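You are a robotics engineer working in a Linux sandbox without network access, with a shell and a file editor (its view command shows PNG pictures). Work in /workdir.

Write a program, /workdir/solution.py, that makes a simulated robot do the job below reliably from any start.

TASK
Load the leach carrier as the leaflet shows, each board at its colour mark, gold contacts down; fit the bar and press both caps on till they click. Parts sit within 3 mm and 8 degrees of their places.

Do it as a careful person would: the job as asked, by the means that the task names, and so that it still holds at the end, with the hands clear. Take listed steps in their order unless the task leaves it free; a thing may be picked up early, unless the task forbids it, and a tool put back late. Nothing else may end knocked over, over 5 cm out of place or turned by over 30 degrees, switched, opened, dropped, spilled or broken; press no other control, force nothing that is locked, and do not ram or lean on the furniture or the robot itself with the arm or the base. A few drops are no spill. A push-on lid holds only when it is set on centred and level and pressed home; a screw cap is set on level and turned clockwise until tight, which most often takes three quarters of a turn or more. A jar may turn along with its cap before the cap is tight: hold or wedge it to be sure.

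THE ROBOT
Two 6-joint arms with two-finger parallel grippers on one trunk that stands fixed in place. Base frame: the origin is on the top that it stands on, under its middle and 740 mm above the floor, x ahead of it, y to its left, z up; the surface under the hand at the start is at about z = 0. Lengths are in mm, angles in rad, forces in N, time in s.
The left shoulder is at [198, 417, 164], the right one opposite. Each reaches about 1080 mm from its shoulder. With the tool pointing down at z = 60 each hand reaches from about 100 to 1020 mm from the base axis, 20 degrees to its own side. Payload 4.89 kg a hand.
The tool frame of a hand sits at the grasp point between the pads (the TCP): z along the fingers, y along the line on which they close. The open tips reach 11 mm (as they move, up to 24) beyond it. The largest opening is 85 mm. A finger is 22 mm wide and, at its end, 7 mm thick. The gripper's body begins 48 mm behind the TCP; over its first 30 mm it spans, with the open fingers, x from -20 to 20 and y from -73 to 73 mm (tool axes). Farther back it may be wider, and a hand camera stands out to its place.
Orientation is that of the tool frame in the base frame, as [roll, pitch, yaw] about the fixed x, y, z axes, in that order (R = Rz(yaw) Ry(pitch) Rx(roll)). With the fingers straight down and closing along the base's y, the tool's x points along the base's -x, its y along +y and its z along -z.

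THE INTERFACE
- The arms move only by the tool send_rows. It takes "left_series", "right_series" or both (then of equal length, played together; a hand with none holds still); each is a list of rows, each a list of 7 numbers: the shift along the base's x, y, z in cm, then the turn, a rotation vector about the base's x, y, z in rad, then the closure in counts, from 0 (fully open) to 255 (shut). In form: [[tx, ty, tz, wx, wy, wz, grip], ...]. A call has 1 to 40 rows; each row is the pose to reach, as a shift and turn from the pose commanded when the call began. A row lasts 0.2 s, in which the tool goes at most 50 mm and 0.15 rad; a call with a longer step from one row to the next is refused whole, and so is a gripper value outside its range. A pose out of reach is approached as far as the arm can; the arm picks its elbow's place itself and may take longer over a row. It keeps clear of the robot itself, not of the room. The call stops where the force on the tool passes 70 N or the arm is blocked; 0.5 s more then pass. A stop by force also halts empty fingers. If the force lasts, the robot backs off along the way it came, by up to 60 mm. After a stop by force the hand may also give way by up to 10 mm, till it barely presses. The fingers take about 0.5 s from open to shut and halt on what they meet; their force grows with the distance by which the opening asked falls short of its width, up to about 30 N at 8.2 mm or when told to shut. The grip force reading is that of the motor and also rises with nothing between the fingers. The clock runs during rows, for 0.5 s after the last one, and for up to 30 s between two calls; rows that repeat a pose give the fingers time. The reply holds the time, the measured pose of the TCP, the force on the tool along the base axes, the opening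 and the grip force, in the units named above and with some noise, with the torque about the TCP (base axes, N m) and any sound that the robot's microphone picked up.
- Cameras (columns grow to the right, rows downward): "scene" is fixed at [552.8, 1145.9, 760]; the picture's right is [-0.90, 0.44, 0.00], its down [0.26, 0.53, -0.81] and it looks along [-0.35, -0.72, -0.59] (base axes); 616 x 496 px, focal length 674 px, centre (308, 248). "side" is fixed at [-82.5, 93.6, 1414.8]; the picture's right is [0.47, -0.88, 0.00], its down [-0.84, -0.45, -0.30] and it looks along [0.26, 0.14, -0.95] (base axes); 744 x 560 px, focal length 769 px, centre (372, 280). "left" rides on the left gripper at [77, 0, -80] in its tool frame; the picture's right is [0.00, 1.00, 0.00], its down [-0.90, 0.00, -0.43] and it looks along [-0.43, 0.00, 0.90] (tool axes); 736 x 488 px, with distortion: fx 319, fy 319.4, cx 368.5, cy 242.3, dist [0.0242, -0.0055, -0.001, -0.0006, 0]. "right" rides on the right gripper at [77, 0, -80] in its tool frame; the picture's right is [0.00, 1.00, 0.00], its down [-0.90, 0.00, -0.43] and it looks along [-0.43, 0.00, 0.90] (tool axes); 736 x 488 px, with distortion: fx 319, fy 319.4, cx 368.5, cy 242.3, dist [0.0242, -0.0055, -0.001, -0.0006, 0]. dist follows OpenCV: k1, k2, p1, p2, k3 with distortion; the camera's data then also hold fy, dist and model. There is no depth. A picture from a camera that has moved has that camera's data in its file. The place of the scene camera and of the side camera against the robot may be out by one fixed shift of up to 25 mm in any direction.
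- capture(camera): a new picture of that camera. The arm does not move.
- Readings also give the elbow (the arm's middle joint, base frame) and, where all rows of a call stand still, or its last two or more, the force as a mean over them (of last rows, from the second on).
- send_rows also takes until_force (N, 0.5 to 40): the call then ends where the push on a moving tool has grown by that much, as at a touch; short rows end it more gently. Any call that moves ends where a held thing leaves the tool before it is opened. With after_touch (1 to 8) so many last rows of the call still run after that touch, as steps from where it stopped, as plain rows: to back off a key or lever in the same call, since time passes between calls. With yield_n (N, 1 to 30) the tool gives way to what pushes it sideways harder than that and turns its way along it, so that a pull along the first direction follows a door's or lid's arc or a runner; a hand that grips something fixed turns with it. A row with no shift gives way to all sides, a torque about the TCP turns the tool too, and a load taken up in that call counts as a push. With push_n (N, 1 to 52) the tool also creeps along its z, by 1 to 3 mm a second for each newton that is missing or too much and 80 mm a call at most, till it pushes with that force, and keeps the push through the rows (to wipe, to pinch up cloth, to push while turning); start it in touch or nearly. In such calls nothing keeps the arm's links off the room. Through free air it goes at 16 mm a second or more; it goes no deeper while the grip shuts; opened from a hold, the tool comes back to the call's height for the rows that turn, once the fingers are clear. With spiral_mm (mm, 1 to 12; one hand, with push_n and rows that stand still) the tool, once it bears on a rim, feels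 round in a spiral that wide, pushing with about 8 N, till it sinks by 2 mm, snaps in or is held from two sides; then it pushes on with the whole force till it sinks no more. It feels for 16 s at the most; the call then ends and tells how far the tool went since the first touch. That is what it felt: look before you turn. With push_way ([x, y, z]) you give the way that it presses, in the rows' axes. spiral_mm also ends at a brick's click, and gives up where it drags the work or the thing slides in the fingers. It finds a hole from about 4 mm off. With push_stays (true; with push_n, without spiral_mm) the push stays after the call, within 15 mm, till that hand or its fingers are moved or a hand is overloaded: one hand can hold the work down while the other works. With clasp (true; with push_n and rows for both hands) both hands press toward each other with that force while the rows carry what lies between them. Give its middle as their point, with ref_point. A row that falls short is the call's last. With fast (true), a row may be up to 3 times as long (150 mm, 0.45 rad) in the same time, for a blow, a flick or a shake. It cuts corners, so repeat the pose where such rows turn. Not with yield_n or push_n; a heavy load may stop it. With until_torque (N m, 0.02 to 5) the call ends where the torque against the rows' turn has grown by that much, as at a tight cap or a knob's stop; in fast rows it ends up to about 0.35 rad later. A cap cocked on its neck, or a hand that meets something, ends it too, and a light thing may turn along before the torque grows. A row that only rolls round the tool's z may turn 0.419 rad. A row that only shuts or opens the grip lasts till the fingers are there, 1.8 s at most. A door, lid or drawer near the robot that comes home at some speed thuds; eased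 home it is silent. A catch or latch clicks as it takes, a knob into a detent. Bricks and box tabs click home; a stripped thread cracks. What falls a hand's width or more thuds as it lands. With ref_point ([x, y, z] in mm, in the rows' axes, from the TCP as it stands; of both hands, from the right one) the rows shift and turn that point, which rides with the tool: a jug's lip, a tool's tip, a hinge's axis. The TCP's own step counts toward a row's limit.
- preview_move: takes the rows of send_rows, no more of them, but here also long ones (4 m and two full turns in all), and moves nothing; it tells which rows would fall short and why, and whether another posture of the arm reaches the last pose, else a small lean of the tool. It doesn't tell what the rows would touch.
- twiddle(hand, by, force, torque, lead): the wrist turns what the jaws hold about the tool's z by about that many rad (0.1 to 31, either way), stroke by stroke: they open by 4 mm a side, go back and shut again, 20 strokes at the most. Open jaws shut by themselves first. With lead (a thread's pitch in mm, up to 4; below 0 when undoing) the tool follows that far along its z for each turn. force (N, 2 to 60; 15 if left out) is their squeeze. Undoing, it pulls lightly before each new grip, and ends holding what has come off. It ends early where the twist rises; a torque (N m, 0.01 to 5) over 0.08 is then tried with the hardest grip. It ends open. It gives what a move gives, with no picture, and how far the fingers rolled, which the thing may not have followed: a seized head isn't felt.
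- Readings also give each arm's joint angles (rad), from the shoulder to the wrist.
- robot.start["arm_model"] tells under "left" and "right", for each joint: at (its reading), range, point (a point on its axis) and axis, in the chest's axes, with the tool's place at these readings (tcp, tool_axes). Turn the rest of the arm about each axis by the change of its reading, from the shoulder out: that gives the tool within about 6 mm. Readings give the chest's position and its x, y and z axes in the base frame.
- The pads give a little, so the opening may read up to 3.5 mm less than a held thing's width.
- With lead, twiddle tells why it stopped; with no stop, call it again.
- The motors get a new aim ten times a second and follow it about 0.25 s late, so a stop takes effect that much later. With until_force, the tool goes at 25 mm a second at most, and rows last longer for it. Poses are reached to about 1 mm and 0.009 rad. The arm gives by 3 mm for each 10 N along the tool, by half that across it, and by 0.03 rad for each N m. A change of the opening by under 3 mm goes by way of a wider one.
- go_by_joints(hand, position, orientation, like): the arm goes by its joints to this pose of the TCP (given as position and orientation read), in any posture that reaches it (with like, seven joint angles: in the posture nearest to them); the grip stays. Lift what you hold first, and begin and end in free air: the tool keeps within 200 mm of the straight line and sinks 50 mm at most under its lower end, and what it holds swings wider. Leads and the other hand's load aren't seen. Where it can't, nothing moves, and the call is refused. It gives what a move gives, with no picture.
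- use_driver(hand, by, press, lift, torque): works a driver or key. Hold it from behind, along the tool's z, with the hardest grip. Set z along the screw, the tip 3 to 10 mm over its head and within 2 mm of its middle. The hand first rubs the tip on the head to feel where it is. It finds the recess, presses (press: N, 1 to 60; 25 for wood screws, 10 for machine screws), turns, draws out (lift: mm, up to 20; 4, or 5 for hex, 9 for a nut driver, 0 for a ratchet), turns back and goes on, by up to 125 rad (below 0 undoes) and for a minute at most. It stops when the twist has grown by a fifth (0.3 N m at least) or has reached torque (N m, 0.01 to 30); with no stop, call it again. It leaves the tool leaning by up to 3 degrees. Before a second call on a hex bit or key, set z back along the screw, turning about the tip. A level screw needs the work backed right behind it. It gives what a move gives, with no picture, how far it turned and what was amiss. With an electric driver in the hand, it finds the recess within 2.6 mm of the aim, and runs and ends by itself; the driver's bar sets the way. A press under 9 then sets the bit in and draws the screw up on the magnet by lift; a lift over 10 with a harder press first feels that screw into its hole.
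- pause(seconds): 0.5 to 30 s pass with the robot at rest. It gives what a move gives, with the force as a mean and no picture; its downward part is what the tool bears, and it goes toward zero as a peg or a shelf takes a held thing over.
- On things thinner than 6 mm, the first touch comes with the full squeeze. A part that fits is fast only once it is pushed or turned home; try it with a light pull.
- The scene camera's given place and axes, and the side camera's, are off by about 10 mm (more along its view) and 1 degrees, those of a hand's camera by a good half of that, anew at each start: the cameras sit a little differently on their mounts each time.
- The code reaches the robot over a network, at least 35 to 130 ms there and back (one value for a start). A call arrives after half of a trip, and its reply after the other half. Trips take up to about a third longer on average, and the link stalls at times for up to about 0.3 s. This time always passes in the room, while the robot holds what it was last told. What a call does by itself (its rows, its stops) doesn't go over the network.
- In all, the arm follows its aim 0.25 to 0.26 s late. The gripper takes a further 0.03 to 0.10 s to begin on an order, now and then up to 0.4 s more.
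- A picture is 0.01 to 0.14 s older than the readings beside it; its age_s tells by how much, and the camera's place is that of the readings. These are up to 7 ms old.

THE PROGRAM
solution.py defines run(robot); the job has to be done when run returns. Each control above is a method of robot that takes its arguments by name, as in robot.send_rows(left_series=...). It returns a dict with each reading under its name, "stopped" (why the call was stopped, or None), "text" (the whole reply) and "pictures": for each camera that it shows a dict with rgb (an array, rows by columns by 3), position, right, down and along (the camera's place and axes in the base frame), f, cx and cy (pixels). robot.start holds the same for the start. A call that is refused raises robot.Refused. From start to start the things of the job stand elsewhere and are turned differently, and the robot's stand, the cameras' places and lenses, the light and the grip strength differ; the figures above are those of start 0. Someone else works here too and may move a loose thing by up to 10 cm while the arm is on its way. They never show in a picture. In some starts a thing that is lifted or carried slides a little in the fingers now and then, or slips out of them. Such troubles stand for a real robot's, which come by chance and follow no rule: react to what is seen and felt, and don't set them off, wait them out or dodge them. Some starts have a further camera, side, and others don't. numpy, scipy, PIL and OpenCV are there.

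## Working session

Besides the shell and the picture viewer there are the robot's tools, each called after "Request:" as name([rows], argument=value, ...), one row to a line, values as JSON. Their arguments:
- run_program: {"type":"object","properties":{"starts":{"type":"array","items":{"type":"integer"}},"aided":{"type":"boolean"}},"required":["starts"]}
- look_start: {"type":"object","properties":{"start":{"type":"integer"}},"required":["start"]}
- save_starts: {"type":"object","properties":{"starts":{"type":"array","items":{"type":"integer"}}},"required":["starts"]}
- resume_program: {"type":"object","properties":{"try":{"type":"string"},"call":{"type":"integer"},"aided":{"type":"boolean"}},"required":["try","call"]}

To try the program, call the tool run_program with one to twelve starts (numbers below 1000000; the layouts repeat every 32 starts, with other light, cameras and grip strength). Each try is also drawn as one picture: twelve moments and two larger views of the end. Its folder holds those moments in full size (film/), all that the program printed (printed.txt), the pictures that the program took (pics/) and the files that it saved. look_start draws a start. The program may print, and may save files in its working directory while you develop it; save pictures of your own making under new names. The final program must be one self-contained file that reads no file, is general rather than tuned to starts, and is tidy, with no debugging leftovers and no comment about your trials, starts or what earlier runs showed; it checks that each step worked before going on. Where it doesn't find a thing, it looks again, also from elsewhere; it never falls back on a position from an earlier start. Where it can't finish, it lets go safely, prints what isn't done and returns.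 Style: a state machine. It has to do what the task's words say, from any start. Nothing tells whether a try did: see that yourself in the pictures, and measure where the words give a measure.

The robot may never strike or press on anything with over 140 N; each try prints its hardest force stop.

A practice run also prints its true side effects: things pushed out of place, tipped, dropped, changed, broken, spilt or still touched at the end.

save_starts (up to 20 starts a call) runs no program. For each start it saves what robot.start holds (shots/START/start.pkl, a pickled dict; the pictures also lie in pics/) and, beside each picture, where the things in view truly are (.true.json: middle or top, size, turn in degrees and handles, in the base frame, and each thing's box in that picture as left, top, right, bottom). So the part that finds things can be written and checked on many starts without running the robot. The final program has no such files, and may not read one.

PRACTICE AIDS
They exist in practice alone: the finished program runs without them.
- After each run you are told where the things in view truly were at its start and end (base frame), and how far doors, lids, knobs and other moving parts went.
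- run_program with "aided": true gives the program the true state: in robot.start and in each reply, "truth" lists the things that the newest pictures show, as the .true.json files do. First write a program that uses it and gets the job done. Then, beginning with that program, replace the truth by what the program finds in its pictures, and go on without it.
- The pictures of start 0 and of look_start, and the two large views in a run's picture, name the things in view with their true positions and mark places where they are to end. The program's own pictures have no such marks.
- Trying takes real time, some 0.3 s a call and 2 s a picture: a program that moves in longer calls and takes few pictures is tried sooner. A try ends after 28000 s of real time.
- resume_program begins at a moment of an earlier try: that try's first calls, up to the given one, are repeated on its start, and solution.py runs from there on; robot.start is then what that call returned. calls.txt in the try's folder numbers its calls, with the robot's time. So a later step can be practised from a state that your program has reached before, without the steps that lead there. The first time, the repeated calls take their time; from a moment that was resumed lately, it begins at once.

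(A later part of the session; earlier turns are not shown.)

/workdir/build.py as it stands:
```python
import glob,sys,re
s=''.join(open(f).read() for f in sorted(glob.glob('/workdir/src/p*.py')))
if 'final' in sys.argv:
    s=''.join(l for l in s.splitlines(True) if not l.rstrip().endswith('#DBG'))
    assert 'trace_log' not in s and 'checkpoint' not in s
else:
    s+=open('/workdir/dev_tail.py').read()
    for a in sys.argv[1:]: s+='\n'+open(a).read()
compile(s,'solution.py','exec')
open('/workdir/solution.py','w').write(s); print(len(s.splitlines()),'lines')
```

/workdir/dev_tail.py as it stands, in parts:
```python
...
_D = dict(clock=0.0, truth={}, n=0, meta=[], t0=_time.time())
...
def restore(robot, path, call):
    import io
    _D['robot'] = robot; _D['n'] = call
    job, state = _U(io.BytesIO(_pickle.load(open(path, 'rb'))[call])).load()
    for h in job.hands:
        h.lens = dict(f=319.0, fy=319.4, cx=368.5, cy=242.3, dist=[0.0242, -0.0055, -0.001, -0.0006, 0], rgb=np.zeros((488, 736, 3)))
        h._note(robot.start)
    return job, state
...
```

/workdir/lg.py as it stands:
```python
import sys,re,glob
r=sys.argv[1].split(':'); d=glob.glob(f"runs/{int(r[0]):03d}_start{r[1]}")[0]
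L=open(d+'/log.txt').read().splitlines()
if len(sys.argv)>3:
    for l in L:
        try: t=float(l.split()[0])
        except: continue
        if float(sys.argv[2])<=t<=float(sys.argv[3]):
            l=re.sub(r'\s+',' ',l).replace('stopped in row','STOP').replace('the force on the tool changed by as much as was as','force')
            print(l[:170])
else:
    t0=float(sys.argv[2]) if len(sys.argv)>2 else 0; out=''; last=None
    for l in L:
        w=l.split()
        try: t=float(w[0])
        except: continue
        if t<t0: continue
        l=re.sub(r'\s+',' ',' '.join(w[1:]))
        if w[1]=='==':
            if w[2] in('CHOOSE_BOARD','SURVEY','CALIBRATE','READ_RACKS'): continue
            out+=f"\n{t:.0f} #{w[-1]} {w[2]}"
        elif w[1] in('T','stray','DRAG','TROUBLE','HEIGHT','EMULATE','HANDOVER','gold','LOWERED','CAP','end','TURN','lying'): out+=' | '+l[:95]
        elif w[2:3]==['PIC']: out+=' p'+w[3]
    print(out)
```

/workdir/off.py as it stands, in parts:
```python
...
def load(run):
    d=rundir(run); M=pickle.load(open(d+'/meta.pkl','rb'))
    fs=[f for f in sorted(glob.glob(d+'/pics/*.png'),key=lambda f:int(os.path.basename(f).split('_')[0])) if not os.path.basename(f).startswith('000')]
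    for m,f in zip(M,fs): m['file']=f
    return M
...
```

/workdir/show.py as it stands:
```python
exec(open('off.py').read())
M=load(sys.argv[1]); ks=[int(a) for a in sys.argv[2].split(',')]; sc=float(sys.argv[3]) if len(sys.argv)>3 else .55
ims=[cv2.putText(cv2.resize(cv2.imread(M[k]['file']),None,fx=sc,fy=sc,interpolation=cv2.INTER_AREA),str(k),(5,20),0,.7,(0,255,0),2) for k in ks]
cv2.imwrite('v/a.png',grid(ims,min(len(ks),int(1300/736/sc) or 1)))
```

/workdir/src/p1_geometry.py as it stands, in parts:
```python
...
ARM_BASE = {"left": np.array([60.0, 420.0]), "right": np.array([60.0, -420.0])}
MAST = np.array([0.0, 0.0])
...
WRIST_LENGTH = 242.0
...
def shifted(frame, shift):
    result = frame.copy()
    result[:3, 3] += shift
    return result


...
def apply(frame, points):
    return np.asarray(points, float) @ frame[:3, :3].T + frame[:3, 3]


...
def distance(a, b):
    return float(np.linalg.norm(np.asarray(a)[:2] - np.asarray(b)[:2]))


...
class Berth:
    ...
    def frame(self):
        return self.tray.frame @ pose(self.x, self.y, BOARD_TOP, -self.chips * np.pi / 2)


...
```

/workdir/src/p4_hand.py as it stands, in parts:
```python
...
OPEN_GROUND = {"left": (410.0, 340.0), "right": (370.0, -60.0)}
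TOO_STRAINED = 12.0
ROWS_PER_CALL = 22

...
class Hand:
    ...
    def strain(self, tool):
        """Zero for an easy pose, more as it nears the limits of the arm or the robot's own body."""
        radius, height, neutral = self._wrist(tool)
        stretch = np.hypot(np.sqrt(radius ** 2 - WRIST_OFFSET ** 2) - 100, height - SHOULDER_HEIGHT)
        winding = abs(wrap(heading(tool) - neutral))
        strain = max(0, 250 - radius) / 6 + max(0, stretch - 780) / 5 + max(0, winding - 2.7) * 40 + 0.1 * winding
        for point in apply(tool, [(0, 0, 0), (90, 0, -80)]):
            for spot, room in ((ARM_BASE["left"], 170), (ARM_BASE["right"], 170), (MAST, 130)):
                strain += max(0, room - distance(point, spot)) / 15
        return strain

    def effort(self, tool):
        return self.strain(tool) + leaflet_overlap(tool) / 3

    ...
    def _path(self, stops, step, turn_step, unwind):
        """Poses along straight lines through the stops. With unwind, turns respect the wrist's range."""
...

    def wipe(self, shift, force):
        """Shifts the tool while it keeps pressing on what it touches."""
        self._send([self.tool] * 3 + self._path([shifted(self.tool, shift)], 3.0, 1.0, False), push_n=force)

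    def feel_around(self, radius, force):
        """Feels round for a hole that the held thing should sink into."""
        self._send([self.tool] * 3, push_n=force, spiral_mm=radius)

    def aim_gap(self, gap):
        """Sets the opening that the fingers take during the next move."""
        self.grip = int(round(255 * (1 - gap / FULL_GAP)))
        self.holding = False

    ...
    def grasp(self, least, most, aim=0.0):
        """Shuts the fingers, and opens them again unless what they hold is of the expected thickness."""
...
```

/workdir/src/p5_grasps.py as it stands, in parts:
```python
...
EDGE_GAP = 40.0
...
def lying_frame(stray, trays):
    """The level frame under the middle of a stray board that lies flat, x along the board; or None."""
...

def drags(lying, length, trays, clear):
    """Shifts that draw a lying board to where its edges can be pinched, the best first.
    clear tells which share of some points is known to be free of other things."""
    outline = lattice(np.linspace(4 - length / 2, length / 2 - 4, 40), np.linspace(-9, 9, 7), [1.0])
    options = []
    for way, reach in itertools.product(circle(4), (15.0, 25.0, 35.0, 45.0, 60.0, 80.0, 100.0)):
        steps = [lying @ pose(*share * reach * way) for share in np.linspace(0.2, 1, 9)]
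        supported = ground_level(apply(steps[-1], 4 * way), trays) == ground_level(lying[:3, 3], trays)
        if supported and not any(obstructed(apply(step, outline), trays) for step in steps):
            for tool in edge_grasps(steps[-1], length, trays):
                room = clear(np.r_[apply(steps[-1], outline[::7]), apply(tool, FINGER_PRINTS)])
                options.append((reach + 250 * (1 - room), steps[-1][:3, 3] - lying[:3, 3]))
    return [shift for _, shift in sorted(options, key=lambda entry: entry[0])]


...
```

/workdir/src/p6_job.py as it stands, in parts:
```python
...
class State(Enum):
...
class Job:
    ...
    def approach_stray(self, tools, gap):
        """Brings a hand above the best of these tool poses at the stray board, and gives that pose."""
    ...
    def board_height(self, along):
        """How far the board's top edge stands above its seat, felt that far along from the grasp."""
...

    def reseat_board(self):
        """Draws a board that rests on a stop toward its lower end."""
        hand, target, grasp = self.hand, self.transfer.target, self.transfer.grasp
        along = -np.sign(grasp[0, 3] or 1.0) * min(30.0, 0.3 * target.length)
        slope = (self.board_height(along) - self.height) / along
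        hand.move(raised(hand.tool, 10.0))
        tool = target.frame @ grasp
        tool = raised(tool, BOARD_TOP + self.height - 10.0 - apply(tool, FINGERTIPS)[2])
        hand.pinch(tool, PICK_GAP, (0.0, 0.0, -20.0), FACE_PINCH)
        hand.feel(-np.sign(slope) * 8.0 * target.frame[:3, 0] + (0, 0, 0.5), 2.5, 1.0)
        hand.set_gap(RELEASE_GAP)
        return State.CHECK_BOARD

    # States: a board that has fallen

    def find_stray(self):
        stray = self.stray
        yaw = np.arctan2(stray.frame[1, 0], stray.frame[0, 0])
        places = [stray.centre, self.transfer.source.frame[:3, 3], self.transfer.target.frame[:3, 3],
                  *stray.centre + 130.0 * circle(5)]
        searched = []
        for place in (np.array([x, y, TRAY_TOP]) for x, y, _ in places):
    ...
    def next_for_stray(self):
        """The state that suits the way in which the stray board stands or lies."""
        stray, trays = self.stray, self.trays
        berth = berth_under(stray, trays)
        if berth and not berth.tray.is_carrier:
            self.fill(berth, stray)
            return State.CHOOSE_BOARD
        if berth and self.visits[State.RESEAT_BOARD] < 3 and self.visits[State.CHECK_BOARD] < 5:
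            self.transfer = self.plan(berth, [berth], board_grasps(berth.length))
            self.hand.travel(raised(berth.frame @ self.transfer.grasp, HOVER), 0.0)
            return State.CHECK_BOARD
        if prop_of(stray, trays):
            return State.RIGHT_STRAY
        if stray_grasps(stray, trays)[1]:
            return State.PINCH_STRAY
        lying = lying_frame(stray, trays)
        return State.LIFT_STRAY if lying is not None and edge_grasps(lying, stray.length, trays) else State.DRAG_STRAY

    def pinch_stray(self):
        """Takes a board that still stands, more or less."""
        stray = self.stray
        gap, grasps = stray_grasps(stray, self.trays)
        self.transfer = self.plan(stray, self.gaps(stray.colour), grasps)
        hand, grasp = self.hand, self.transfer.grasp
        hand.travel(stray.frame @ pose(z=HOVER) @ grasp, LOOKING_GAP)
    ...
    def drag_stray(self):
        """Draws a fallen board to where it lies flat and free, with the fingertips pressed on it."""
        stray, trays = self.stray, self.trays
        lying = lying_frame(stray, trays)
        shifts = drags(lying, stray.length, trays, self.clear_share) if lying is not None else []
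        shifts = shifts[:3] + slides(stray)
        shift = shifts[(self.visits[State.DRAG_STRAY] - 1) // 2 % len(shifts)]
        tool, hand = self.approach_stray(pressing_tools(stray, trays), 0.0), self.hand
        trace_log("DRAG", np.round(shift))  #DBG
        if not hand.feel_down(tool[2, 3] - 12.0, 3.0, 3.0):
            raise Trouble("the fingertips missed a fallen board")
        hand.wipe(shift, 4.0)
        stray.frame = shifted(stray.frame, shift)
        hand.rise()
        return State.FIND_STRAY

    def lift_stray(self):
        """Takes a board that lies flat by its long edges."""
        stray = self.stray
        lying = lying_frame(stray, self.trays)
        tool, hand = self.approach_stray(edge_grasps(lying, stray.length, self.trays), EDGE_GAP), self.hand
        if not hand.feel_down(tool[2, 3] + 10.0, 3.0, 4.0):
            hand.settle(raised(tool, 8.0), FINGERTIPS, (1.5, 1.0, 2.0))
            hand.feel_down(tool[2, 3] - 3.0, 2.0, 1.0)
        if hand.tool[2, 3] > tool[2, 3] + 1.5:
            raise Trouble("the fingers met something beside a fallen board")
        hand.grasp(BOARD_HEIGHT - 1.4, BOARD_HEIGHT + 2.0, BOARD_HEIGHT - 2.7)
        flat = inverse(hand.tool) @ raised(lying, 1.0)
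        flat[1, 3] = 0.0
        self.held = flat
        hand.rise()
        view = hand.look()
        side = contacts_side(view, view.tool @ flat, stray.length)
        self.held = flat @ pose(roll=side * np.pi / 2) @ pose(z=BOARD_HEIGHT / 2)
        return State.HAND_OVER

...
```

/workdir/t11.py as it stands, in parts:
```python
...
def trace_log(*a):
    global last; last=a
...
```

```bash
cd /workdir; python3 lg.py 27:11 605 613 | grep -v INHAND; python3 - <<'E'
import pickle
M=pickle.load(open('runs/027_start11/meta.pkl','rb'))
for k in (54,57,66,67,68,69,70):
    for q in M[k]['truth']:
        if 'green' in q['name'] and 300<q['centre'][0]<345 and q['centre'][1]<200 or 'carrier' in q['name']: print(k,q['name'],q['centre'],q['yaw'],q['tilt'],q['foot_top_z'])
E
python3 show.py 27:11 55,67,68,69 0.8
```

```text
 605.1 #356 mv l 12 [319.8, 151.3, 65.6] F [-0.4, 0.8, 0.6] [-0.02, 0.0, -0.01] gap 0.4 33.9 {'until_force': 3.0} STOP 9 (left hand): forceked; the commanded pose now li 
 605.1 HEIGHT True 3.58
 606.5 #357 mv l 4 [319.5, 151.7, 75.3] F [-1.0, -0.9, -0.5] [-0.02, 0.01, 0.01] gap 0.4 33.4 
 607.9 #358 mv l 4 [315.1, 179.9, 74.2] F [0.2, -0.3, 0.2] [-0.01, 0.0, 0.02] gap 5.7 0.1 
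 609.4 #359 mv l 4 [315.6, 182.1, 74.2] F [-0.3, -1.4, 0.2] [0.0, -0.02, 0.02] gap 5.7 0.1 
 609.4 settled 2 [-0.53 -0.03 0.24] [3.6 2. 1.8]
 611.8 #360 mv l 11 [316.5, 183.3, 63.9] F [0.5, -0.6, 1.9] [-0.06, 0.0, 0.04] gap 5.7 0.0 {'until_force': 6.0} STOP 9 (left hand): forceked; the commanded pose now li 
 611.8 TROUBLE RESEAT_BOARD Trouble('the fingers met something on their way to a part')
 611.8 == CHOOSE_BOARD after call 360
 611.8 == FIND_STRAY after call 360
54 leach carrier [227.0, 126.0, 29.0] -166.0 0 [0.0, 58.0]
54 green desktop board [304.0, 145.0, 23.0] -76.0 0 [8.0, 38.0]
54 green desktop board [323.0, 148.0, 27.0] -76.0 7 [8.0, 45.0]
57 leach carrier [227.0, 126.0, 29.0] -166.0 0 [0.0, 58.0]
57 green desktop board [304.0, 145.0, 23.0] -76.0 0 [8.0, 38.0]
57 green desktop board [323.0, 148.0, 27.0] -76.0 7 [8.0, 45.0]
66 leach carrier [227.0, 126.0, 29.0] -166.0 0 [0.0, 58.0]
66 green desktop board [304.0, 145.0, 23.0] -76.0 0 [8.0, 38.0]
66 green desktop board [323.0, 148.0, 27.0] -76.0 7 [8.0, 45.0]
67 leach carrier [227.0, 126.0, 29.0] -166.0 0 [0.0, 58.0]
67 green desktop board [304.0, 145.0, 23.0] -76.0 0 [8.0, 38.0]
67 green desktop board [344.0, 148.0, 82.0] -76.0 3 [63.0, 100.0]
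68 leach carrier [227.0, 126.0, 29.0] -166.0 0 [0.0, 58.0]
68 green desktop board [304.0, 145.0, 23.0] -76.0 0 [8.0, 38.0]
68 green desktop board [324.0, 148.0, 30.0] -76.0 3 [11.0, 48.0]
69 leach carrier [227.0, 126.0, 29.0] -166.0 0 [0.0, 58.0]
69 green desktop board [305.0, 145.0, 23.0] -76.0 0 [8.0, 38.0]
69 green desktop board [324.0, 149.0, 27.0] -76.0 3 [8.0, 45.0]
70 leach carrier [227.0, 126.0, 29.0] -166.0 0 [0.0, 58.0]
70 green desktop board [305.0, 145.0, 23.0] -76.0 0 [8.0, 38.0]
70 green desktop board [324.0, 149.0, 27.0] -76.0 3 [8.0, 45.0]
```

View /workdir/v/a.png

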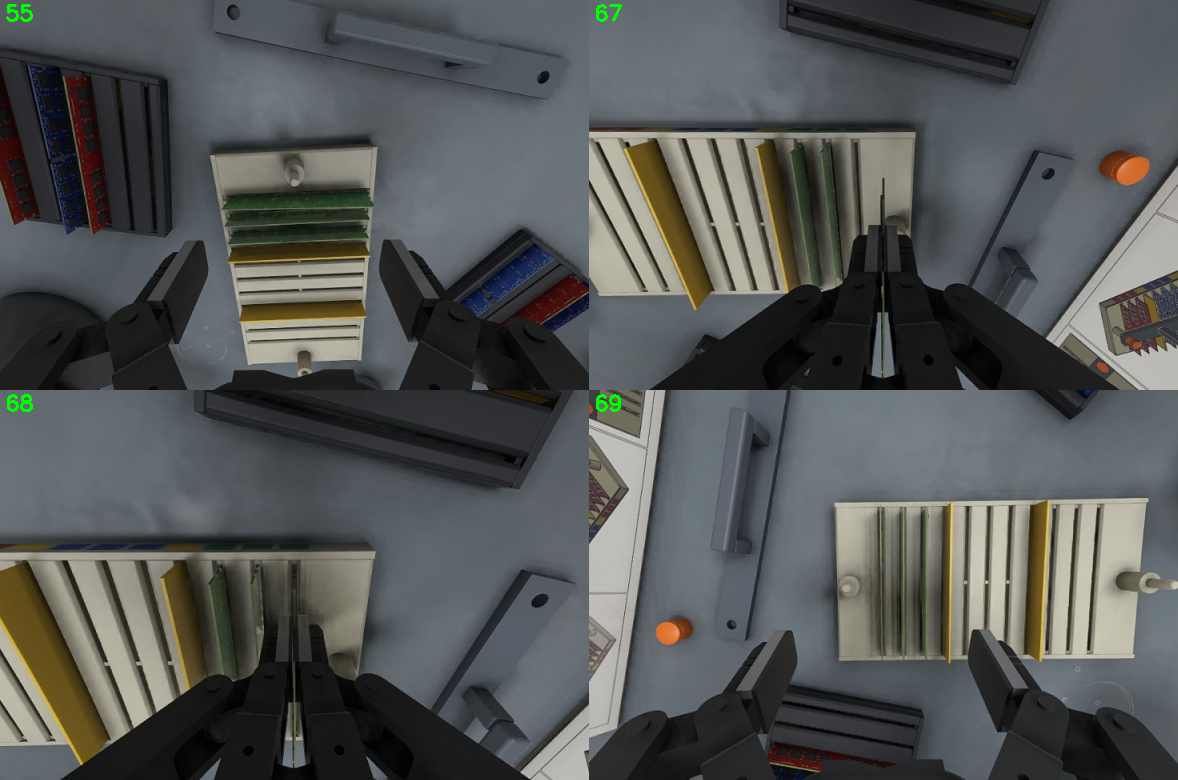

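```bash
cd /workdir; python3 - <<'E'
import re
p='src/p6_job.py'; s=open(p).read()
old=s[s.index('    def reseat_board(self):'):s.index('    # States: a board that has fallen')]
new='''    def reseat_board(self):
        """Slides a board that rests on a stop toward its lower end, with the fingertips pressed on its top edge."""
        target = self.transfer.target
        along = -np.sign(self.transfer.grasp[0, 3] or 1.0) * min(30.0, 0.3 * target.length)
        slope = (self.board_height(along) - self.height) / along
        self.hand.wipe(-np.sign(slope) * 10.0 * target.frame[:3, 0], 3.0, 1.0)
        return State.CHECK_BOARD

'''
s=s.replace(old,new)
s=s.replace('''        lying = lying_frame(stray, trays)
        return State.LIFT_STRAY if lying is not None and edge_grasps(lying, stray.length, trays) else State.DRAG_STRAY
''','''        lying = lying_frame(stray, trays)
        patient = self.visits[State.LIFT_STRAY] < 2 + self.visits[State.DRAG_STRAY]
        return State.LIFT_STRAY if lying is not None and patient and self.edge_grasps(lying) else State.DRAG_STRAY

    def edge_grasps(self, lying):
        """The edge grasps on the stray board, if it lay at this frame, that are easy for some hand."""
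        return [tool for tool in edge_grasps(lying, self.stray.length, self.trays)
                if min(hand.effort(tool) for hand in self.hands) < EASY]
''')
s=s.replace("drags(lying, stray.length, trays, self.clear_share)","drags(lying, stray.length, trays, self.edge_grasps, self.clear_share)")
s=s.replace("self.approach_stray(edge_grasps(lying, stray.length, self.trays), EDGE_GAP)","self.approach_stray(self.edge_grasps(lying), EDGE_GAP)")
s=s.replace("hand.wipe(shift, 4.0)","hand.wipe(shift, 4.0, 3.0)")
open(p,'w').write(s)
p='src/p5_grasps.py'; s=open(p).read()
s=s.replace('''def drags(lying, length, trays, clear):
    """Shifts that draw a lying board to where its edges can be pinched, the best first.
    clear tells which share of some points is known to be free of other things."""''','''def drags(lying, length, trays, grasps, clear):
    """Shifts that draw a lying board to where its edges can be pinched, the best first. grasps gives the
    tool poses for that, and clear tells which share of some points is known to be free of other things."""''')
s=s.replace("for tool in edge_grasps(steps[-1], length, trays):","for tool in grasps(steps[-1]):")
s=s.replace("(15.0, 25.0, 35.0, 45.0, 60.0, 80.0, 100.0)):","(15.0, 25.0, 35.0, 45.0, 60.0, 80.0, 100.0)):")
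open(p,'w').write(s)
p='src/p4_hand.py'; s=open(p).read()
s=s.replace("TOO_STRAINED = 12.0\n","EASY = 3.0\nTOO_STRAINED = 12.0\n")
s=s.replace("for point in apply(tool, [(0, 0, 0), (90, 0, -80)]):","for point in apply(tool, [(0, 0, 0), (90, 0, -80), (0, 0, -WRIST_LENGTH)]):")
s=s.replace('''    def wipe(self, shift, force):''','''    def wipe(self, shift, force, step):''').replace("self._path([shifted(self.tool, shift)], 3.0, 1.0, False), push_n=force)","self._path([shifted(self.tool, shift)], step, 1.0, False), push_n=force)")
old=s[s.index('    def feel_around('):s.index('    def aim_gap(')]
s=s.replace(old,'')
open(p,'w').write(s)
E
cat > e8.py <<'E'
def resume(robot,job,state):
    _D['cap']=375
    return restore(robot,'/workdir/runs/027_start11/ck.pkl',352)
E
python3 build.py e8.py; grep -n "^35[0-4]\|^ *35[0-4]" runs/027_start11/calls.txt | cut -c1-150
```

```text
2161 lines
350:350 593.3 s preview_move
351:351 593.5 s preview_move
352:352 597.1 s send_rows
353:353 598.7 s send_rows
354:354 601.0 s send_rows
```

```bash
cd /workdir; python3 - <<'E'
p='src/p4_hand.py'; s=open(p).read()
old=s[s.index("        for point in apply(tool, [(0, 0, 0), (90, 0, -80), (0, 0, -WRIST_LENGTH)]):"):s.index("        return strain\n")]
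new='''        points = apply(tool, [(0, 0, 0), (0, 0, -WRIST_LENGTH), (90, 0, -80)])
        for spot, room in ((ARM_BASE["left"], 170), (ARM_BASE["right"], 170), (MAST, 130)):
            fingers, wrist, camera = (max(0, room - distance(point, spot)) for point in points)
            strain += (max(fingers, wrist) + camera) / 15
'''
s=s.replace(old,new); open(p,'w').write(s)
E
python3 build.py e8.py
```

```text
2162 lines
```

Request:
resume_program(try="027_start11", call=352, aided=true)

```text
start 11: the program ran to its end; ended at 626 s after 23 calls; force stops 0; side effects: none; picture: runs/028_start11/film.png
truly, at the start (base frame, mm): leach carrier middle [227.0, 126.0, 29.0], turned -166.0 degrees; green desktop board middle [324.0, 374.0, 23.0], turned 2.0 degrees; green desktop board middle [327.0, 286.0, 23.0], turned 2.0 degrees; green desktop board middle [241.0, -100.0, 23.0], turned -24.0 degrees; yellow divider middle [326.0, 308.0, 23.0], turned 2.0 degrees; blue laptop board middle [288.0, 351.0, 23.0], turned 2.0 degrees; blue laptop board middle [360.0, 353.0, 23.0], turned 2.0 degrees; blue laptop board middle [217.0, -66.0, 23.0], turned -24.0 degrees; blue laptop board middle [283.0, -94.0, 23.0], turned -24.0 degrees; blue laptop board middle [182.0, -146.0, 23.0], turned -24.0 degrees; blue laptop board middle [248.0, -175.0, 23.0], turned -24.0 degrees; yellow divider middle [232.0, -120.0, 23.0], turned -24.0 degrees; red desktop board middle [323.0, 396.0, 23.0], turned 2.0 degrees; red desktop board middle [325.0, 330.0, 23.0], turned 2.0 degrees; red desktop board middle [224.0, -140.0, 23.0], turned -24.0 degrees; grey clamp bar middle [460.0, 96.0, 24.0], turned -89.0 degrees
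truly, at the end (base frame, mm): leach carrier middle [227.0, 126.0, 29.0], turned -166.0 degrees; green desktop board middle [284.0, 140.0, 23.0], turned -76.0 degrees; green desktop board middle [327.0, 308.0, 18.0], turned 1.0 degrees; green desktop board middle [323.0, 149.0, 23.0], turned -76.0 degrees; yellow divider middle [188.0, 116.0, 23.0], turned -76.0 degrees; blue laptop board middle [287.0, 351.0, 23.0], turned 2.0 degrees; blue laptop board middle [216.0, 86.0, 23.0], turned -76.0 degrees; blue laptop board middle [217.0, -64.0, 23.0], turned -23.0 degrees; blue laptop board middle [283.0, -93.0, 23.0], turned -23.0 degrees; blue laptop board middle [182.0, -145.0, 23.0], turned -23.0 degrees; blue laptop board middle [248.0, -174.0, 23.0], turned -23.0 degrees; yellow divider middle [258.0, 133.0, 18.0], turned -73.0 degrees; red desktop board middle [321.0, 397.0, 23.0], turned 2.0 degrees; red desktop board middle [324.0, 330.0, 23.0], turned 2.0 degrees; red desktop board middle [224.0, -139.0, 23.0], turned -23.0 degrees; grey clamp bar middle [460.0, 96.0, 24.0], turned -89.0 degrees
 ~~~~^^^^^^^^^^^^^^^
  File "solution.py", line 2079, in run
    state = getattr(job, state.name.lower())()
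  File "solution.py", line 1732, in check_board
    self.height = self.board_height(0.0)
                  ~~~~~~~~~~~~~~~~~^^^^^
  File "solution.py", line 1726, in board_height
    height = self.hand.touch(shifted(target.frame @ pose(along) @ self.transfer.grasp, 3.0 * inward), BOARD_TOP)
  File "solution.py", line 1255, in touch
    self.set_gap(0.0)
    ~~~~~~~~~~~~^^^^^
  File "solution.py", line 1228, in set_gap
    self._send([self.tool] * 3)
    ~~~~~~~~~~^^^^^^^^^^^^^^^^^
  File "solution.py", line 1147, in _send
    reply = self.robot.send_rows(**self._rows(poses), **options)
  File "solution.py", line 2100, in call
    if _D['n'] > _D.get('cap', 1600): raise SystemError('call cap')
                                      ^^^^^^^^^^^^^^^^^^^^^^^^^^^^^
SystemError: call cap

calls 376 pics 3 real 282
```

```bash
cd /workdir; python3 lg.py 28:11 0 700 | grep -v INHAND | head -40
```

```text
 0.0 == CHECK_BOARD after call 352
 596.0 #353 mv l 5 [312.2, 181.6, 75.9] F [0.1, 0.1, 0.4] [0.01, 0.03, -0.02] gap 0.0 30.3 
 598.9 #354 mv l 12 [312.7, 180.8, 61.8] F [0.4, -0.6, 1.1] [0.0, 0.0, 0.0] gap 0.0 30.7 {'until_force': 3.0} STOP 11 (left hand): forceked; the commanded pose now l 
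 598.9 HEIGHT True -0.2
 600.5 #355 mv l 5 [311.2, 180.3, 115.1] F [-0.8, -0.6, -0.4] [0.0, 0.0, 0.0] gap 0.0 30.0 
 600.5 == CHOOSE_BOARD after call 355
 600.5 PLAN left blue [358. 354.] -> 20.0 35.9 cost 0.1 grasp [0. 0. 8.] -0.0
 600.5 == PICK_BOARD after call 357
 604.4 #359 mv l 14 [359.0, 353.4, 105.3] F [0.4, 0.2, -1.3] [-0.02, 0.03, 0.05] gap 29.8 0.0 
 604.4 #360 PIC 0 left ['pick_board', 'run']
 604.4 top edge 0.9166666666666666 [0.4 0.4]
 604.4 top end -1.0
 606.0 #361 mv l 4 [358.2, 353.5, 67.4] F [0.8, -0.6, 0.3] [-0.01, 0.04, 0.0] gap 5.9 0.1 
 606.0 settled 1 [-0.44 0.27 0.4 ] [-5.6 -1. 1.3]
 608.9 #362 mv l 11 [357.9, 354.0, 45.9] F [-1.2, 0.6, 0.0] [-0.01, -0.01, -0.03] gap 5.9 0.0 {'until_force': 6.0} 
 610.3 #363 mv l 3 [357.8, 353.9, 45.8] F [0.1, 0.1, 0.3] [-0.04, 0.02, 0.06] gap 2.3 35.7 
 611.9 #364 mv l 5 [358.1, 353.2, 116.5] F [0.1, -0.2, -0.3] [-0.01, -0.02, 0.0] gap 2.3 35.5 
 611.9 == INSERT_BOARD after call 364
 615.5 #366 mv l 14 [226.1, 90.2, 103.2] F [-0.4, 0.0, -0.1] [0.03, 0.0, 0.0] gap 2.3 35.7 
 615.5 #367 PIC 1 left ['insert_board', 'run']
 615.5 fit [226.49 125.58] -166.11 [('rail', 106, 1.0), ('end', 53, 1.0), ('slot', 148, 0.79)]
 615.5 profile 61 60 60 60 62 63 63 62 62 61 63 65 38 11 7 3 3 3 5 5 4 3
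 615.5 end shift -0.8999999999996717
 617.2 #369 mv l 4 [215.8, 87.7, 106.2] F [0.2, 0.2, 0.3] [0.02, 0.02, -0.04] gap 2.3 35.9 
 620.3 #370 mv l 12 [214.7, 87.4, 60.2] F [0.0, -0.3, -0.4] [0.01, 0.02, -0.01] gap 2.3 35.7 {'until_force': 3.0} 
 621.7 #371 mv l 4 [215.5, 87.0, 54.5] F [0.8, -0.5, -0.4] [-0.01, 0.0, 0.0] gap 2.3 34.9 
 623.1 #372 mv l 4 [215.4, 87.9, 53.9] F [0.6, 0.5, -0.6] [-0.01, 0.01, 0.0] gap 2.3 35.5 
 623.1 settled 2 [-0.19 0.09 0.11] [2.6 2. 0.2]
 623.1 #373 PIC 2 left ['insert_board', 'run']
 623.1 in place (5, 1.0) 5
 624.5 #374 mv l 3 [215.3, 87.9, 53.8] F [-0.2, 0.6, 0.9] [0.04, 0.0, 0.02] gap 5.9 0.0 
 624.5 == CHECK_BOARD after call 374
 626.1 #375 mv l 5 [218.2, 87.3, 75.2] F [0.1, 0.5, -0.2] [0.02, -0.03, -0.03] gap 5.9 0.1 
 626.1 Traceback (most recent call last):
```

```bash
cd /workdir; cat > e9.py <<'E'
# dev only: put boards on a stop on purpose
_hb=held_board_shift; _K=dict(k=0)
def held_board_shift(view,frame,length):
    s=_hb(view,frame,length)
    _K['k']+=1
    d=[3,-4,2.5,-3,5,-2.5,3,-5,2,4][_K['k']%10]
    trace_log('EMULATE off',d)
    return None if s is None else s+d
_D['cap']=330
E
python3 build.py e9.py
```

```text
2168 lines
```

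Request:
run_program(starts=[3,4], aided=true)

```text
start 3: the program ran to its end; ended at 510 s after 330 calls; force stops 0; side effects: none; picture: runs/029_start3/film.png
truly, at the start (base frame, mm): leach carrier middle [320.0, 120.0, 29.0], turned -80.0 degrees; green desktop board middle [301.0, 421.0, 23.0], turned 0.0 degrees; green desktop board middle [301.0, 333.0, 23.0], turned 0.0 degrees; green desktop board middle [334.0, -86.0, 23.0], turned 2.0 degrees; yellow divider middle [301.0, 355.0, 23.0], turned 0.0 degrees; blue laptop board middle [265.0, 399.0, 23.0], turned 0.0 degrees; blue laptop board middle [337.0, 399.0, 23.0], turned 0.0 degrees; blue laptop board middle [297.0, -65.0, 23.0], turned 2.0 degrees; blue laptop board middle [369.0, -63.0, 23.0], turned 2.0 degrees; blue laptop board middle [299.0, -153.0, 23.0], turned 2.0 degrees; blue laptop board middle [371.0, -151.0, 23.0], turned 2.0 degrees; yellow divider middle [334.0, -108.0, 23.0], turned 2.0 degrees; red desktop board middle [301.0, 443.0, 23.0], turned 0.0 degrees; red desktop board middle [301.0, 377.0, 23.0], turned 0.0 degrees; red desktop board middle [335.0, -130.0, 23.0], turned 2.0 degrees; grey clamp bar middle [496.0, 86.0, 24.0], turned -92.0 degrees
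truly, at the end (base frame, mm): leach carrier middle [320.0, 120.0, 29.0], turned -80.0 degrees; green desktop board middle [306.0, 199.0, 23.0], turned 10.0 degrees; green desktop board middle [308.0, 178.0, 23.0], turned -170.0 degrees; green desktop board middle [303.0, 218.0, 23.0], turned 10.0 degrees; yellow divider middle [328.0, 80.0, 23.0], turned -170.0 degrees; blue laptop board middle [265.0, 400.0, 23.0], turned 0.0 degrees; blue laptop board middle [354.0, 146.0, 28.0], turned 11.0 degrees; blue laptop board middle [297.0, -64.0, 23.0], turned 1.0 degrees; blue laptop board middle [369.0, -62.0, 23.0], turned 1.0 degrees; blue laptop board middle [299.0, -152.0, 23.0], turned 2.0 degrees; blue laptop board middle [371.0, -150.0, 23.0], turned 1.0 degrees; yellow divider middle [312.0, 158.0, 23.0], turned 10.0 degrees; red desktop board middle [301.0, 444.0, 23.0], turned 0.0 degrees; red desktop board middle [301.0, 378.0, 23.0], turned 0.0 degrees; red desktop board middle [335.0, -129.0, 23.0], turned 1.0 degrees; grey clamp bar middle [496.0, 86.0, 24.0], turned -92.0 degrees
FIND_STRAY: a blue board is nowhere to be seen
ind_stray
    views = self.views_around(place, yaw)
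  File "solution.py", line 1551, in views_around
    views = list(itertools.islice(self.views_over(point, 230, yaw), 1))
  File "solution.py", line 1535, in views
    if costs[k] < TOO_STRAINED and self.use(hand).try_travel(poses[k], FULL_GAP):
                                   ~~~~~~~~~~~~~~~~~~~~~~~~~^^^^^^^^^^^^^^^^^^^^
  File "solution.py", line 1181, in try_travel
    self.move(*stops, unwind=True)
    ~~~~~~~~~^^^^^^^^^^^^^^^^^^^^^
  File "solution.py", line 1165, in move
    self._send(path[:count])
    ~~~~~~~~~~^^^^^^^^^^^^^^
  File "solution.py", line 1147, in _send
    reply = self.robot.send_rows(**self._rows(poses), **options)
  File "solution.py", line 2100, in call
    if _D['n'] > _D.get('cap', 1600): raise SystemError('call cap')
                                      ^^^^^^^^^^^^^^^^^^^^^^^^^^^^^
SystemError: call cap

calls 331 pics 59 real 310

start 4: the program ran to its end; ended at 516 s after 330 calls; force stops 0; side effects: none; picture: runs/029_start4/film.png
truly, at the start (base frame, mm): leach carrier middle [340.0, 139.0, 29.0], turned 88.0 degrees; green desktop board middle [385.0, 424.0, 23.0], turned -5.0 degrees; green desktop board middle [377.0, 337.0, 23.0], turned -5.0 degrees; green desktop board middle [344.0, -96.0, 23.0], turned 2.0 degrees; yellow divider middle [379.0, 359.0, 23.0], turned -5.0 degrees; blue laptop board middle [347.0, 405.0, 23.0], turned -5.0 degrees; blue laptop board middle [419.0, 399.0, 23.0], turned -5.0 degrees; blue laptop board middle [308.0, -75.0, 23.0], turned 2.0 degrees; blue laptop board middle [380.0, -73.0, 23.0], turned 2.0 degrees; blue laptop board middle [310.0, -163.0, 23.0], turned 2.0 degrees; blue laptop board middle [382.0, -161.0, 23.0], turned 2.0 degrees; yellow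 divider middle [345.0, -118.0, 23.0], turned 2.0 degrees; red desktop board middle [386.0, 446.0, 23.0], turned -5.0 degrees; red desktop board middle [381.0, 381.0, 23.0], turned -5.0 degrees; red desktop board middle [345.0, -140.0, 23.0], turned 2.0 degrees; grey clamp bar middle [471.0, 136.0, 24.0], turned -93.0 degrees
truly, at the end (base frame, mm): leach carrier middle [338.0, 131.0, 29.0], turned 89.0 degrees; green desktop board middle [336.0, 51.0, 23.0], turned 179.0 degrees; green desktop board middle [338.0, 71.0, 23.0], turned 179.0 degrees; green desktop board middle [336.0, 31.0, 23.0], turned 179.0 degrees; yellow divider middle [338.0, 171.0, 23.0], turned -1.0 degrees; blue laptop board middle [346.0, 407.0, 23.0], turned -5.0 degrees; blue laptop board middle [300.0, 111.0, 28.0], turned 179.0 degrees; blue laptop board middle [308.0, -76.0, 23.0], turned 2.0 degrees; blue laptop board middle [379.0, -73.0, 23.0], turned 2.0 degrees; blue laptop board middle [310.0, -164.0, 23.0], turned 2.0 degrees; blue laptop board middle [382.0, -161.0, 23.0], turned 2.0 degrees; yellow divider middle [338.0, 91.0, 23.0], turned 179.0 degrees; red desktop board middle [385.0, 448.0, 23.0], turned -5.0 degrees; red desktop board middle [380.0, 382.0, 23.0], turned -5.0 degrees; red desktop board middle [345.0, -141.0, 23.0], turned 2.0 degrees; grey clamp bar middle [471.0, 136.0, 24.0], turned -93.0 degrees
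PICK_BOARD: the fingers met something on their way to a part
RESEAT_BOARD: a board is not in its slot
ttr(job, state.name.lower())()
  File "solution.py", line 1764, in find_stray
    self.relocate(self.carrier)
    ~~~~~~~~~~~~~^^^^^^^^^^^^^^
  File "solution.py", line 1560, in relocate
    for view in self.views_over(tray.centre, 290 if tray.is_carrier else 230, heading(tray.frame) + np.pi / 2):
                ~~~~~~~~~~~~~~~^^^^^^^^^^^^^^^^^^^^^^^^^^^^^^^^^^^^^^^^^^^^^^^^^^^^^^^^^^^^^^^^^^^^^^^^^^^^^^^
  File "solution.py", line 1536, in views
    yield hand.look()
          ~~~~~~~~~^^
  File "solution.py", line 1073, in look
    return View(self.robot.capture(camera=self.name)["pictures"][self.name], self.gap, self.mount, self.gains)
                ~~~~~~~~~~~~~~~~~~^^^^^^^^^^^^^^^^^^
  File "solution.py", line 2100, in call
    if _D['n'] > _D.get('cap', 1600): raise SystemError('call cap')
                                      ^^^^^^^^^^^^^^^^^^^^^^^^^^^^^
SystemError: call cap

calls 331 pics 57 real 309
```

```bash
cd /workdir; python3 lg.py 29:3; python3 lg.py 29:4
```

```text
 p0 p1 p2 p3 p4 p5 p6 p7 p8 p9 p10 p11 p12 p13
92 #54 PICK_BOARD p14
105 #62 INSERT_BOARD p15 | EMULATE off -4 | end shift -3.1000000000003354 p16
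118 #72 CHECK_BOARD | HEIGHT True 5.56
123 #75 RESEAT_BOARD | HEIGHT True 3.8
131 #78 CHECK_BOARD | HEIGHT True -0.2
137 #83 PICK_BOARD p17
150 #91 INSERT_BOARD p18 | EMULATE off 2.5 | end shift 1.300000000000324 p19
160 #100 CHECK_BOARD | HEIGHT True 4.78
165 #103 RESEAT_BOARD | HEIGHT True 6.58
172 #106 CHECK_BOARD | HEIGHT True -0.12
178 #111 PICK_BOARD p20
188 #118 INSERT_BOARD p21 | EMULATE off -3 | end shift None p22 | EMULATE off 5 | end shift None p23 | EMULATE off -2.5 | end shift -3.0999999999996675 p24
205 #136 CHECK_BOARD | HEIGHT True 3.09
210 #139 RESEAT_BOARD | HEIGHT True 4.88
217 #142 CHECK_BOARD | HEIGHT True -0.32
223 #147 PICK_BOARD p25
234 #155 INSERT_BOARD p26 | EMULATE off 3 | end shift 4.2999999999996845 p27
250 #167 CHECK_BOARD | HEIGHT True 3.68
255 #170 RESEAT_BOARD | HEIGHT True 2.18
262 #173 CHECK_BOARD | HEIGHT True -0.05
268 #178 PICK_BOARD p28
282 #186 INSERT_BOARD p29 | EMULATE off -5 | end shift -10.199999999999733 p30
296 #198 CHECK_BOARD | HEIGHT True 7.0
301 #201 RESEAT_BOARD | HEIGHT True 5.08
308 #204 CHECK_BOARD | HEIGHT True -0.03
314 #209 PICK_BOARD p31
324 #216 INSERT_BOARD p32 | EMULATE off 2 | end shift 0.800000000000324 p33
333 #225 CHECK_BOARD | HEIGHT True 5.5
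338 #228 RESEAT_BOARD | HEIGHT True 8.4
345 #231 CHECK_BOARD | HEIGHT True 5.6
349 #233 RESEAT_BOARD | HEIGHT True 8.25
355 #236 CHECK_BOARD | HEIGHT True 5.47
359 #238 RESEAT_BOARD | HEIGHT True 8.3
365 #241 CHECK_BOARD | HEIGHT True 5.7
369 #243 FIND_STRAY p34 p35 p36 | stray [315.8 152.8 7.6] [ 81.7 -0. -58.5] 0.0 0.0 p37 p38 p39 p40 p41 p42 p43 p44 p45 p46 p47 p48 p49 p50 p51 p52 p53 p54 p55 | TROUBLE FIND_STRAY Trouble('a blue board is nowhere to be seen')
495 #319 FIND_STRAY p56 p57 p58 | stray [344.5 148. 7.5] [-37.7 -0.5 9. ] 0.02 0.05
 p0 p1 p2 p3 p4 p5 p6 p7 p8 p9 p10 p11 p12 p13
94 #54 PICK_BOARD p14
107 #62 INSERT_BOARD p15 | EMULATE off -4 | end shift -3.1000000000003354 p16
116 #71 CHECK_BOARD | HEIGHT True 4.88
121 #74 RESEAT_BOARD | HEIGHT True 6.78
128 #77 CHECK_BOARD | HEIGHT True -0.53
134 #82 PICK_BOARD p17
147 #90 INSERT_BOARD p18 | EMULATE off 2.5 | end shift 2.699999999999662 p19
160 #99 CHECK_BOARD | HEIGHT True 4.9
165 #102 RESEAT_BOARD | HEIGHT True 3.1
172 #105 CHECK_BOARD | HEIGHT True -0.4
178 #110 PICK_BOARD p20 | TROUBLE PICK_BOARD Trouble('the fingers met something on their way to a part')
184 #117 PICK_BOARD p21
196 #126 INSERT_BOARD p22 | EMULATE off -3 | end shift -4.199999999999676 p23
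214 #139 CHECK_BOARD | HEIGHT True 3.78
219 #142 RESEAT_BOARD | HEIGHT True 2.18
226 #145 CHECK_BOARD | HEIGHT True -0.22
232 #150 PICK_BOARD p24
246 #158 INSERT_BOARD p25 | EMULATE off 5 | end shift 3.9000000000003325 p26
261 #169 CHECK_BOARD | HEIGHT True 4.78
266 #172 RESEAT_BOARD | HEIGHT True 6.86
272 #175 CHECK_BOARD | HEIGHT True -0.42
278 #180 PICK_BOARD p27
289 #188 INSERT_BOARD p28 | EMULATE off -2.5 | end shift -2.200000000000344 p29
304 #199 CHECK_BOARD | HEIGHT True 2.1
310 #202 RESEAT_BOARD | HEIGHT True 3.4
317 #205 CHECK_BOARD | HEIGHT True -0.2
323 #210 PICK_BOARD p30
335 #218 INSERT_BOARD p31 | EMULATE off 3 | end shift 2.300000000000331 p32
351 #230 CHECK_BOARD | HEIGHT True 5.88
356 #233 RESEAT_BOARD | HEIGHT True 8.48
362 #236 CHECK_BOARD | HEIGHT True 5.58
366 #238 RESEAT_BOARD | HEIGHT True 8.78 | TROUBLE RESEAT_BOARD Trouble('a board is not in its slot')
369 #240 FIND_STRAY p33 p34 p35 | stray [298.4 120.5 14.1] [-23.9 -0. -6.5] 0.19 0.48
389 #252 DRAG_STRAY | DRAG [ -3. -25. 0.]
403 #258 FIND_STRAY p36 p37 p38 | stray [299.3 112. 12.2] [-20.1 -0.1 -5.2] 0.13 0.38 p39 p40 p41 p42 p43 p44 p45 p46 p47 p48 p49 p50 p51 p52 p53 p54 p55 p56
```

```bash
cd /workdir; python3 lg.py 29:3 325 356 | grep -v INHAND;  python3 lg.py 29:3 301 309 | grep -v INHAND; python3 - <<'E'
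import pickle
M=pickle.load(open('runs/029_start3/meta.pkl','rb'))
for k in (32,33,34,35):
    for q in M[k]['truth']:
        if 'blue' in q['name'] and 100<q['centre'][1]<200 or 'carrier' in q['name']: print(k,q['name'],q['centre'],q['yaw'],q['tilt'],q['foot_top_z'])
E
python3 show.py 29:3 32,34,35,36 0.8
```

```text
 326.1 #218 mv l 10 [352.5, 135.2, 106.5] F [0.3, 1.2, -0.3] [0.0, -0.02, 0.02] gap 2.0 31.7 
 326.1 #219 PIC 32 left ['insert_board', 'run']
 326.1 fit [319.79 119.27] -79.48 [('rail', 101, 1.0), ('end', 53, 1.0), ('slot', 159, 0.85)]
 326.1 profile 40 41 41 41 42 42 41 41 40 40 40 36 24 9 4 4 3 3 4 5 5 3
 326.1 EMULATE off 2
 326.1 end shift 0.800000000000324
 327.7 #221 mv l 4 [352.0, 146.0, 107.0] F [0.6, 0.2, 0.1] [0.02, -0.04, -0.02] gap 2.0 31.8 
 330.7 #222 mv l 12 [352.4, 146.9, 60.8] F [-1.0, -0.1, 0.4] [-0.01, -0.02, -0.01] gap 2.0 31.8 {'until_force': 3.0} 
 332.1 #223 mv l 4 [351.9, 145.9, 55.4] F [-0.8, 0.0, 1.8] [0.04, -0.06, 0.04] gap 2.0 31.7 
 332.1 settled 1 [0.01 0.1 0.7 ] [ 5.6 -0. 0. ]
 332.1 #224 PIC 33 left ['insert_board', 'run']
 332.1 in place (16, 1.0) 16
 333.4 #225 mv l 3 [351.9, 145.8, 54.6] F [-0.1, 0.1, 1.0] [0.01, 0.01, -0.02] gap 5.5 0.2 
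 333.4 == CHECK_BOARD after call 225
 335.1 #226 mv l 5 [352.3, 142.1, 75.0] F [-1.1, 0.4, -1.3] [-0.02, 0.03, 0.01] gap 5.5 0.0 
 336.4 #227 mv l 3 [352.3, 142.1, 74.9] F [0.1, 0.3, -0.6] [-0.05, 0.01, -0.01] gap 0.0 30.5 
 338.5 #228 mv l 12 [352.1, 142.5, 67.5] F [0.0, 0.4, 1.0] [0.02, -0.03, -0.01] gap 0.0 30.4 {'until_force': 3.0} STOP 7 (left hand): forceked; the commanded pose now li 
 338.5 HEIGHT True 5.5
 338.5 == RESEAT_BOARD after call 228
 340.0 #229 mv l 5 [371.9, 146.2, 75.0] F [-0.5, 0.8, 0.1] [-0.02, 0.01, 0.03] gap 0.0 30.5 
 341.9 #230 mv l 12 [372.0, 145.8, 70.4] F [-0.1, -0.6, 0.4] [0.03, 0.01, 0.0] gap 0.0 30.8 {'until_force': 3.0} STOP 6 (left hand): forceked; the commanded pose now li 
 341.9 HEIGHT True 8.4
 345.0 #231 mv l 13 [362.6, 143.9, 68.8] F [0.0, 0.1, 2.1] [0.02, -0.08, 0.03] gap 0.0 31.0 {'push_n': 3.0} 
 345.0 == CHECK_BOARD after call 231
 346.6 #232 mv l 5 [351.3, 143.0, 74.6] F [0.4, -0.6, 0.7] [0.04, 0.02, -0.01] gap 0.0 30.2 
 348.7 #233 mv l 12 [351.4, 143.0, 67.6] F [0.6, -0.3, 0.3] [-0.01, -0.03, -0.03] gap 0.0 30.6 {'until_force': 3.0} STOP 8 (left hand): forceked; the commanded pose now l
 348.7 HEIGHT True 5.6
 348.7 == RESEAT_BOARD after call 233
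 350.2 #234 mv l 5 [371.3, 146.1, 74.5] F [-0.2, -0.5, 1.3] [0.01, -0.03, 0.01] gap 0.0 30.7 
 352.0 #235 mv l 12 [371.4, 145.9, 70.3] F [-0.2, -0.5, 0.2] [0.02, 0.02, 0.0] gap 0.0 30.3 {'until_force': 3.0} STOP 6 (left hand): forceked; the commanded pose now li 
 352.0 HEIGHT True 8.25
 355.2 #236 mv l 13 [362.3, 144.3, 69.0] F [0.8, 0.0, 2.3] [0.02, -0.01, 0.0] gap 0.0 30.3 {'push_n': 3.0} 
 355.2 == CHECK_BOARD after call 236
 301.0 #201 mv l 10 [268.9, 208.6, 69.1] F [0.1, -1.8, 0.3] [0.0, 0.05, 0.03] gap 0.0 30.7 {'until_force': 3.0} STOP 5 (left hand): forceked; the commanded pose now li 
 301.0 HEIGHT True 7.0
 301.0 == RESEAT_BOARD after call 201
 302.5 #202 mv l 5 [300.0, 214.2, 74.6] F [-0.7, -0.1, 0.2] [-0.02, 0.02, -0.02] gap 0.0 29.5 
 304.6 #203 mv l 12 [299.9, 213.9, 67.1] F [-0.4, -0.2, 0.5] [0.03, 0.01, 0.03] gap 0.0 30.1 {'until_force': 3.0} STOP 8 (left hand): forceked; the commanded pose now li 
 304.6 HEIGHT True 5.08
 307.8 #204 mv l 13 [309.0, 215.4, 64.1] F [0.3, -0.5, 0.3] [-0.03, -0.03, 0.01] gap 0.0 30.3 {'push_n': 3.0} 
 307.8 == CHECK_BOARD after call 204
32 leach carrier [320.0, 120.0, 29.0] -80.0 0 [0.0, 58.0]
32 blue laptop board [354.0, 136.0, 83.0] 11.0 0 [68.0, 98.0]
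33 leach carrier [320.0, 120.0, 29.0] -80.0 0 [0.0, 58.0]
33 blue laptop board [353.0, 146.0, 32.0] 11.0 0 [17.0, 47.0]
34 leach carrier [320.0, 120.0, 29.0] -80.0 0 [0.0, 58.0]
34 blue laptop board [354.0, 146.0, 28.0] 11.0 8 [8.0, 47.0]
35 leach carrier [320.0, 120.0, 29.0] -80.0 0 [0.0, 58.0]
35 blue laptop board [354.0, 146.0, 28.0] 11.0 8 [8.0, 47.0]
```

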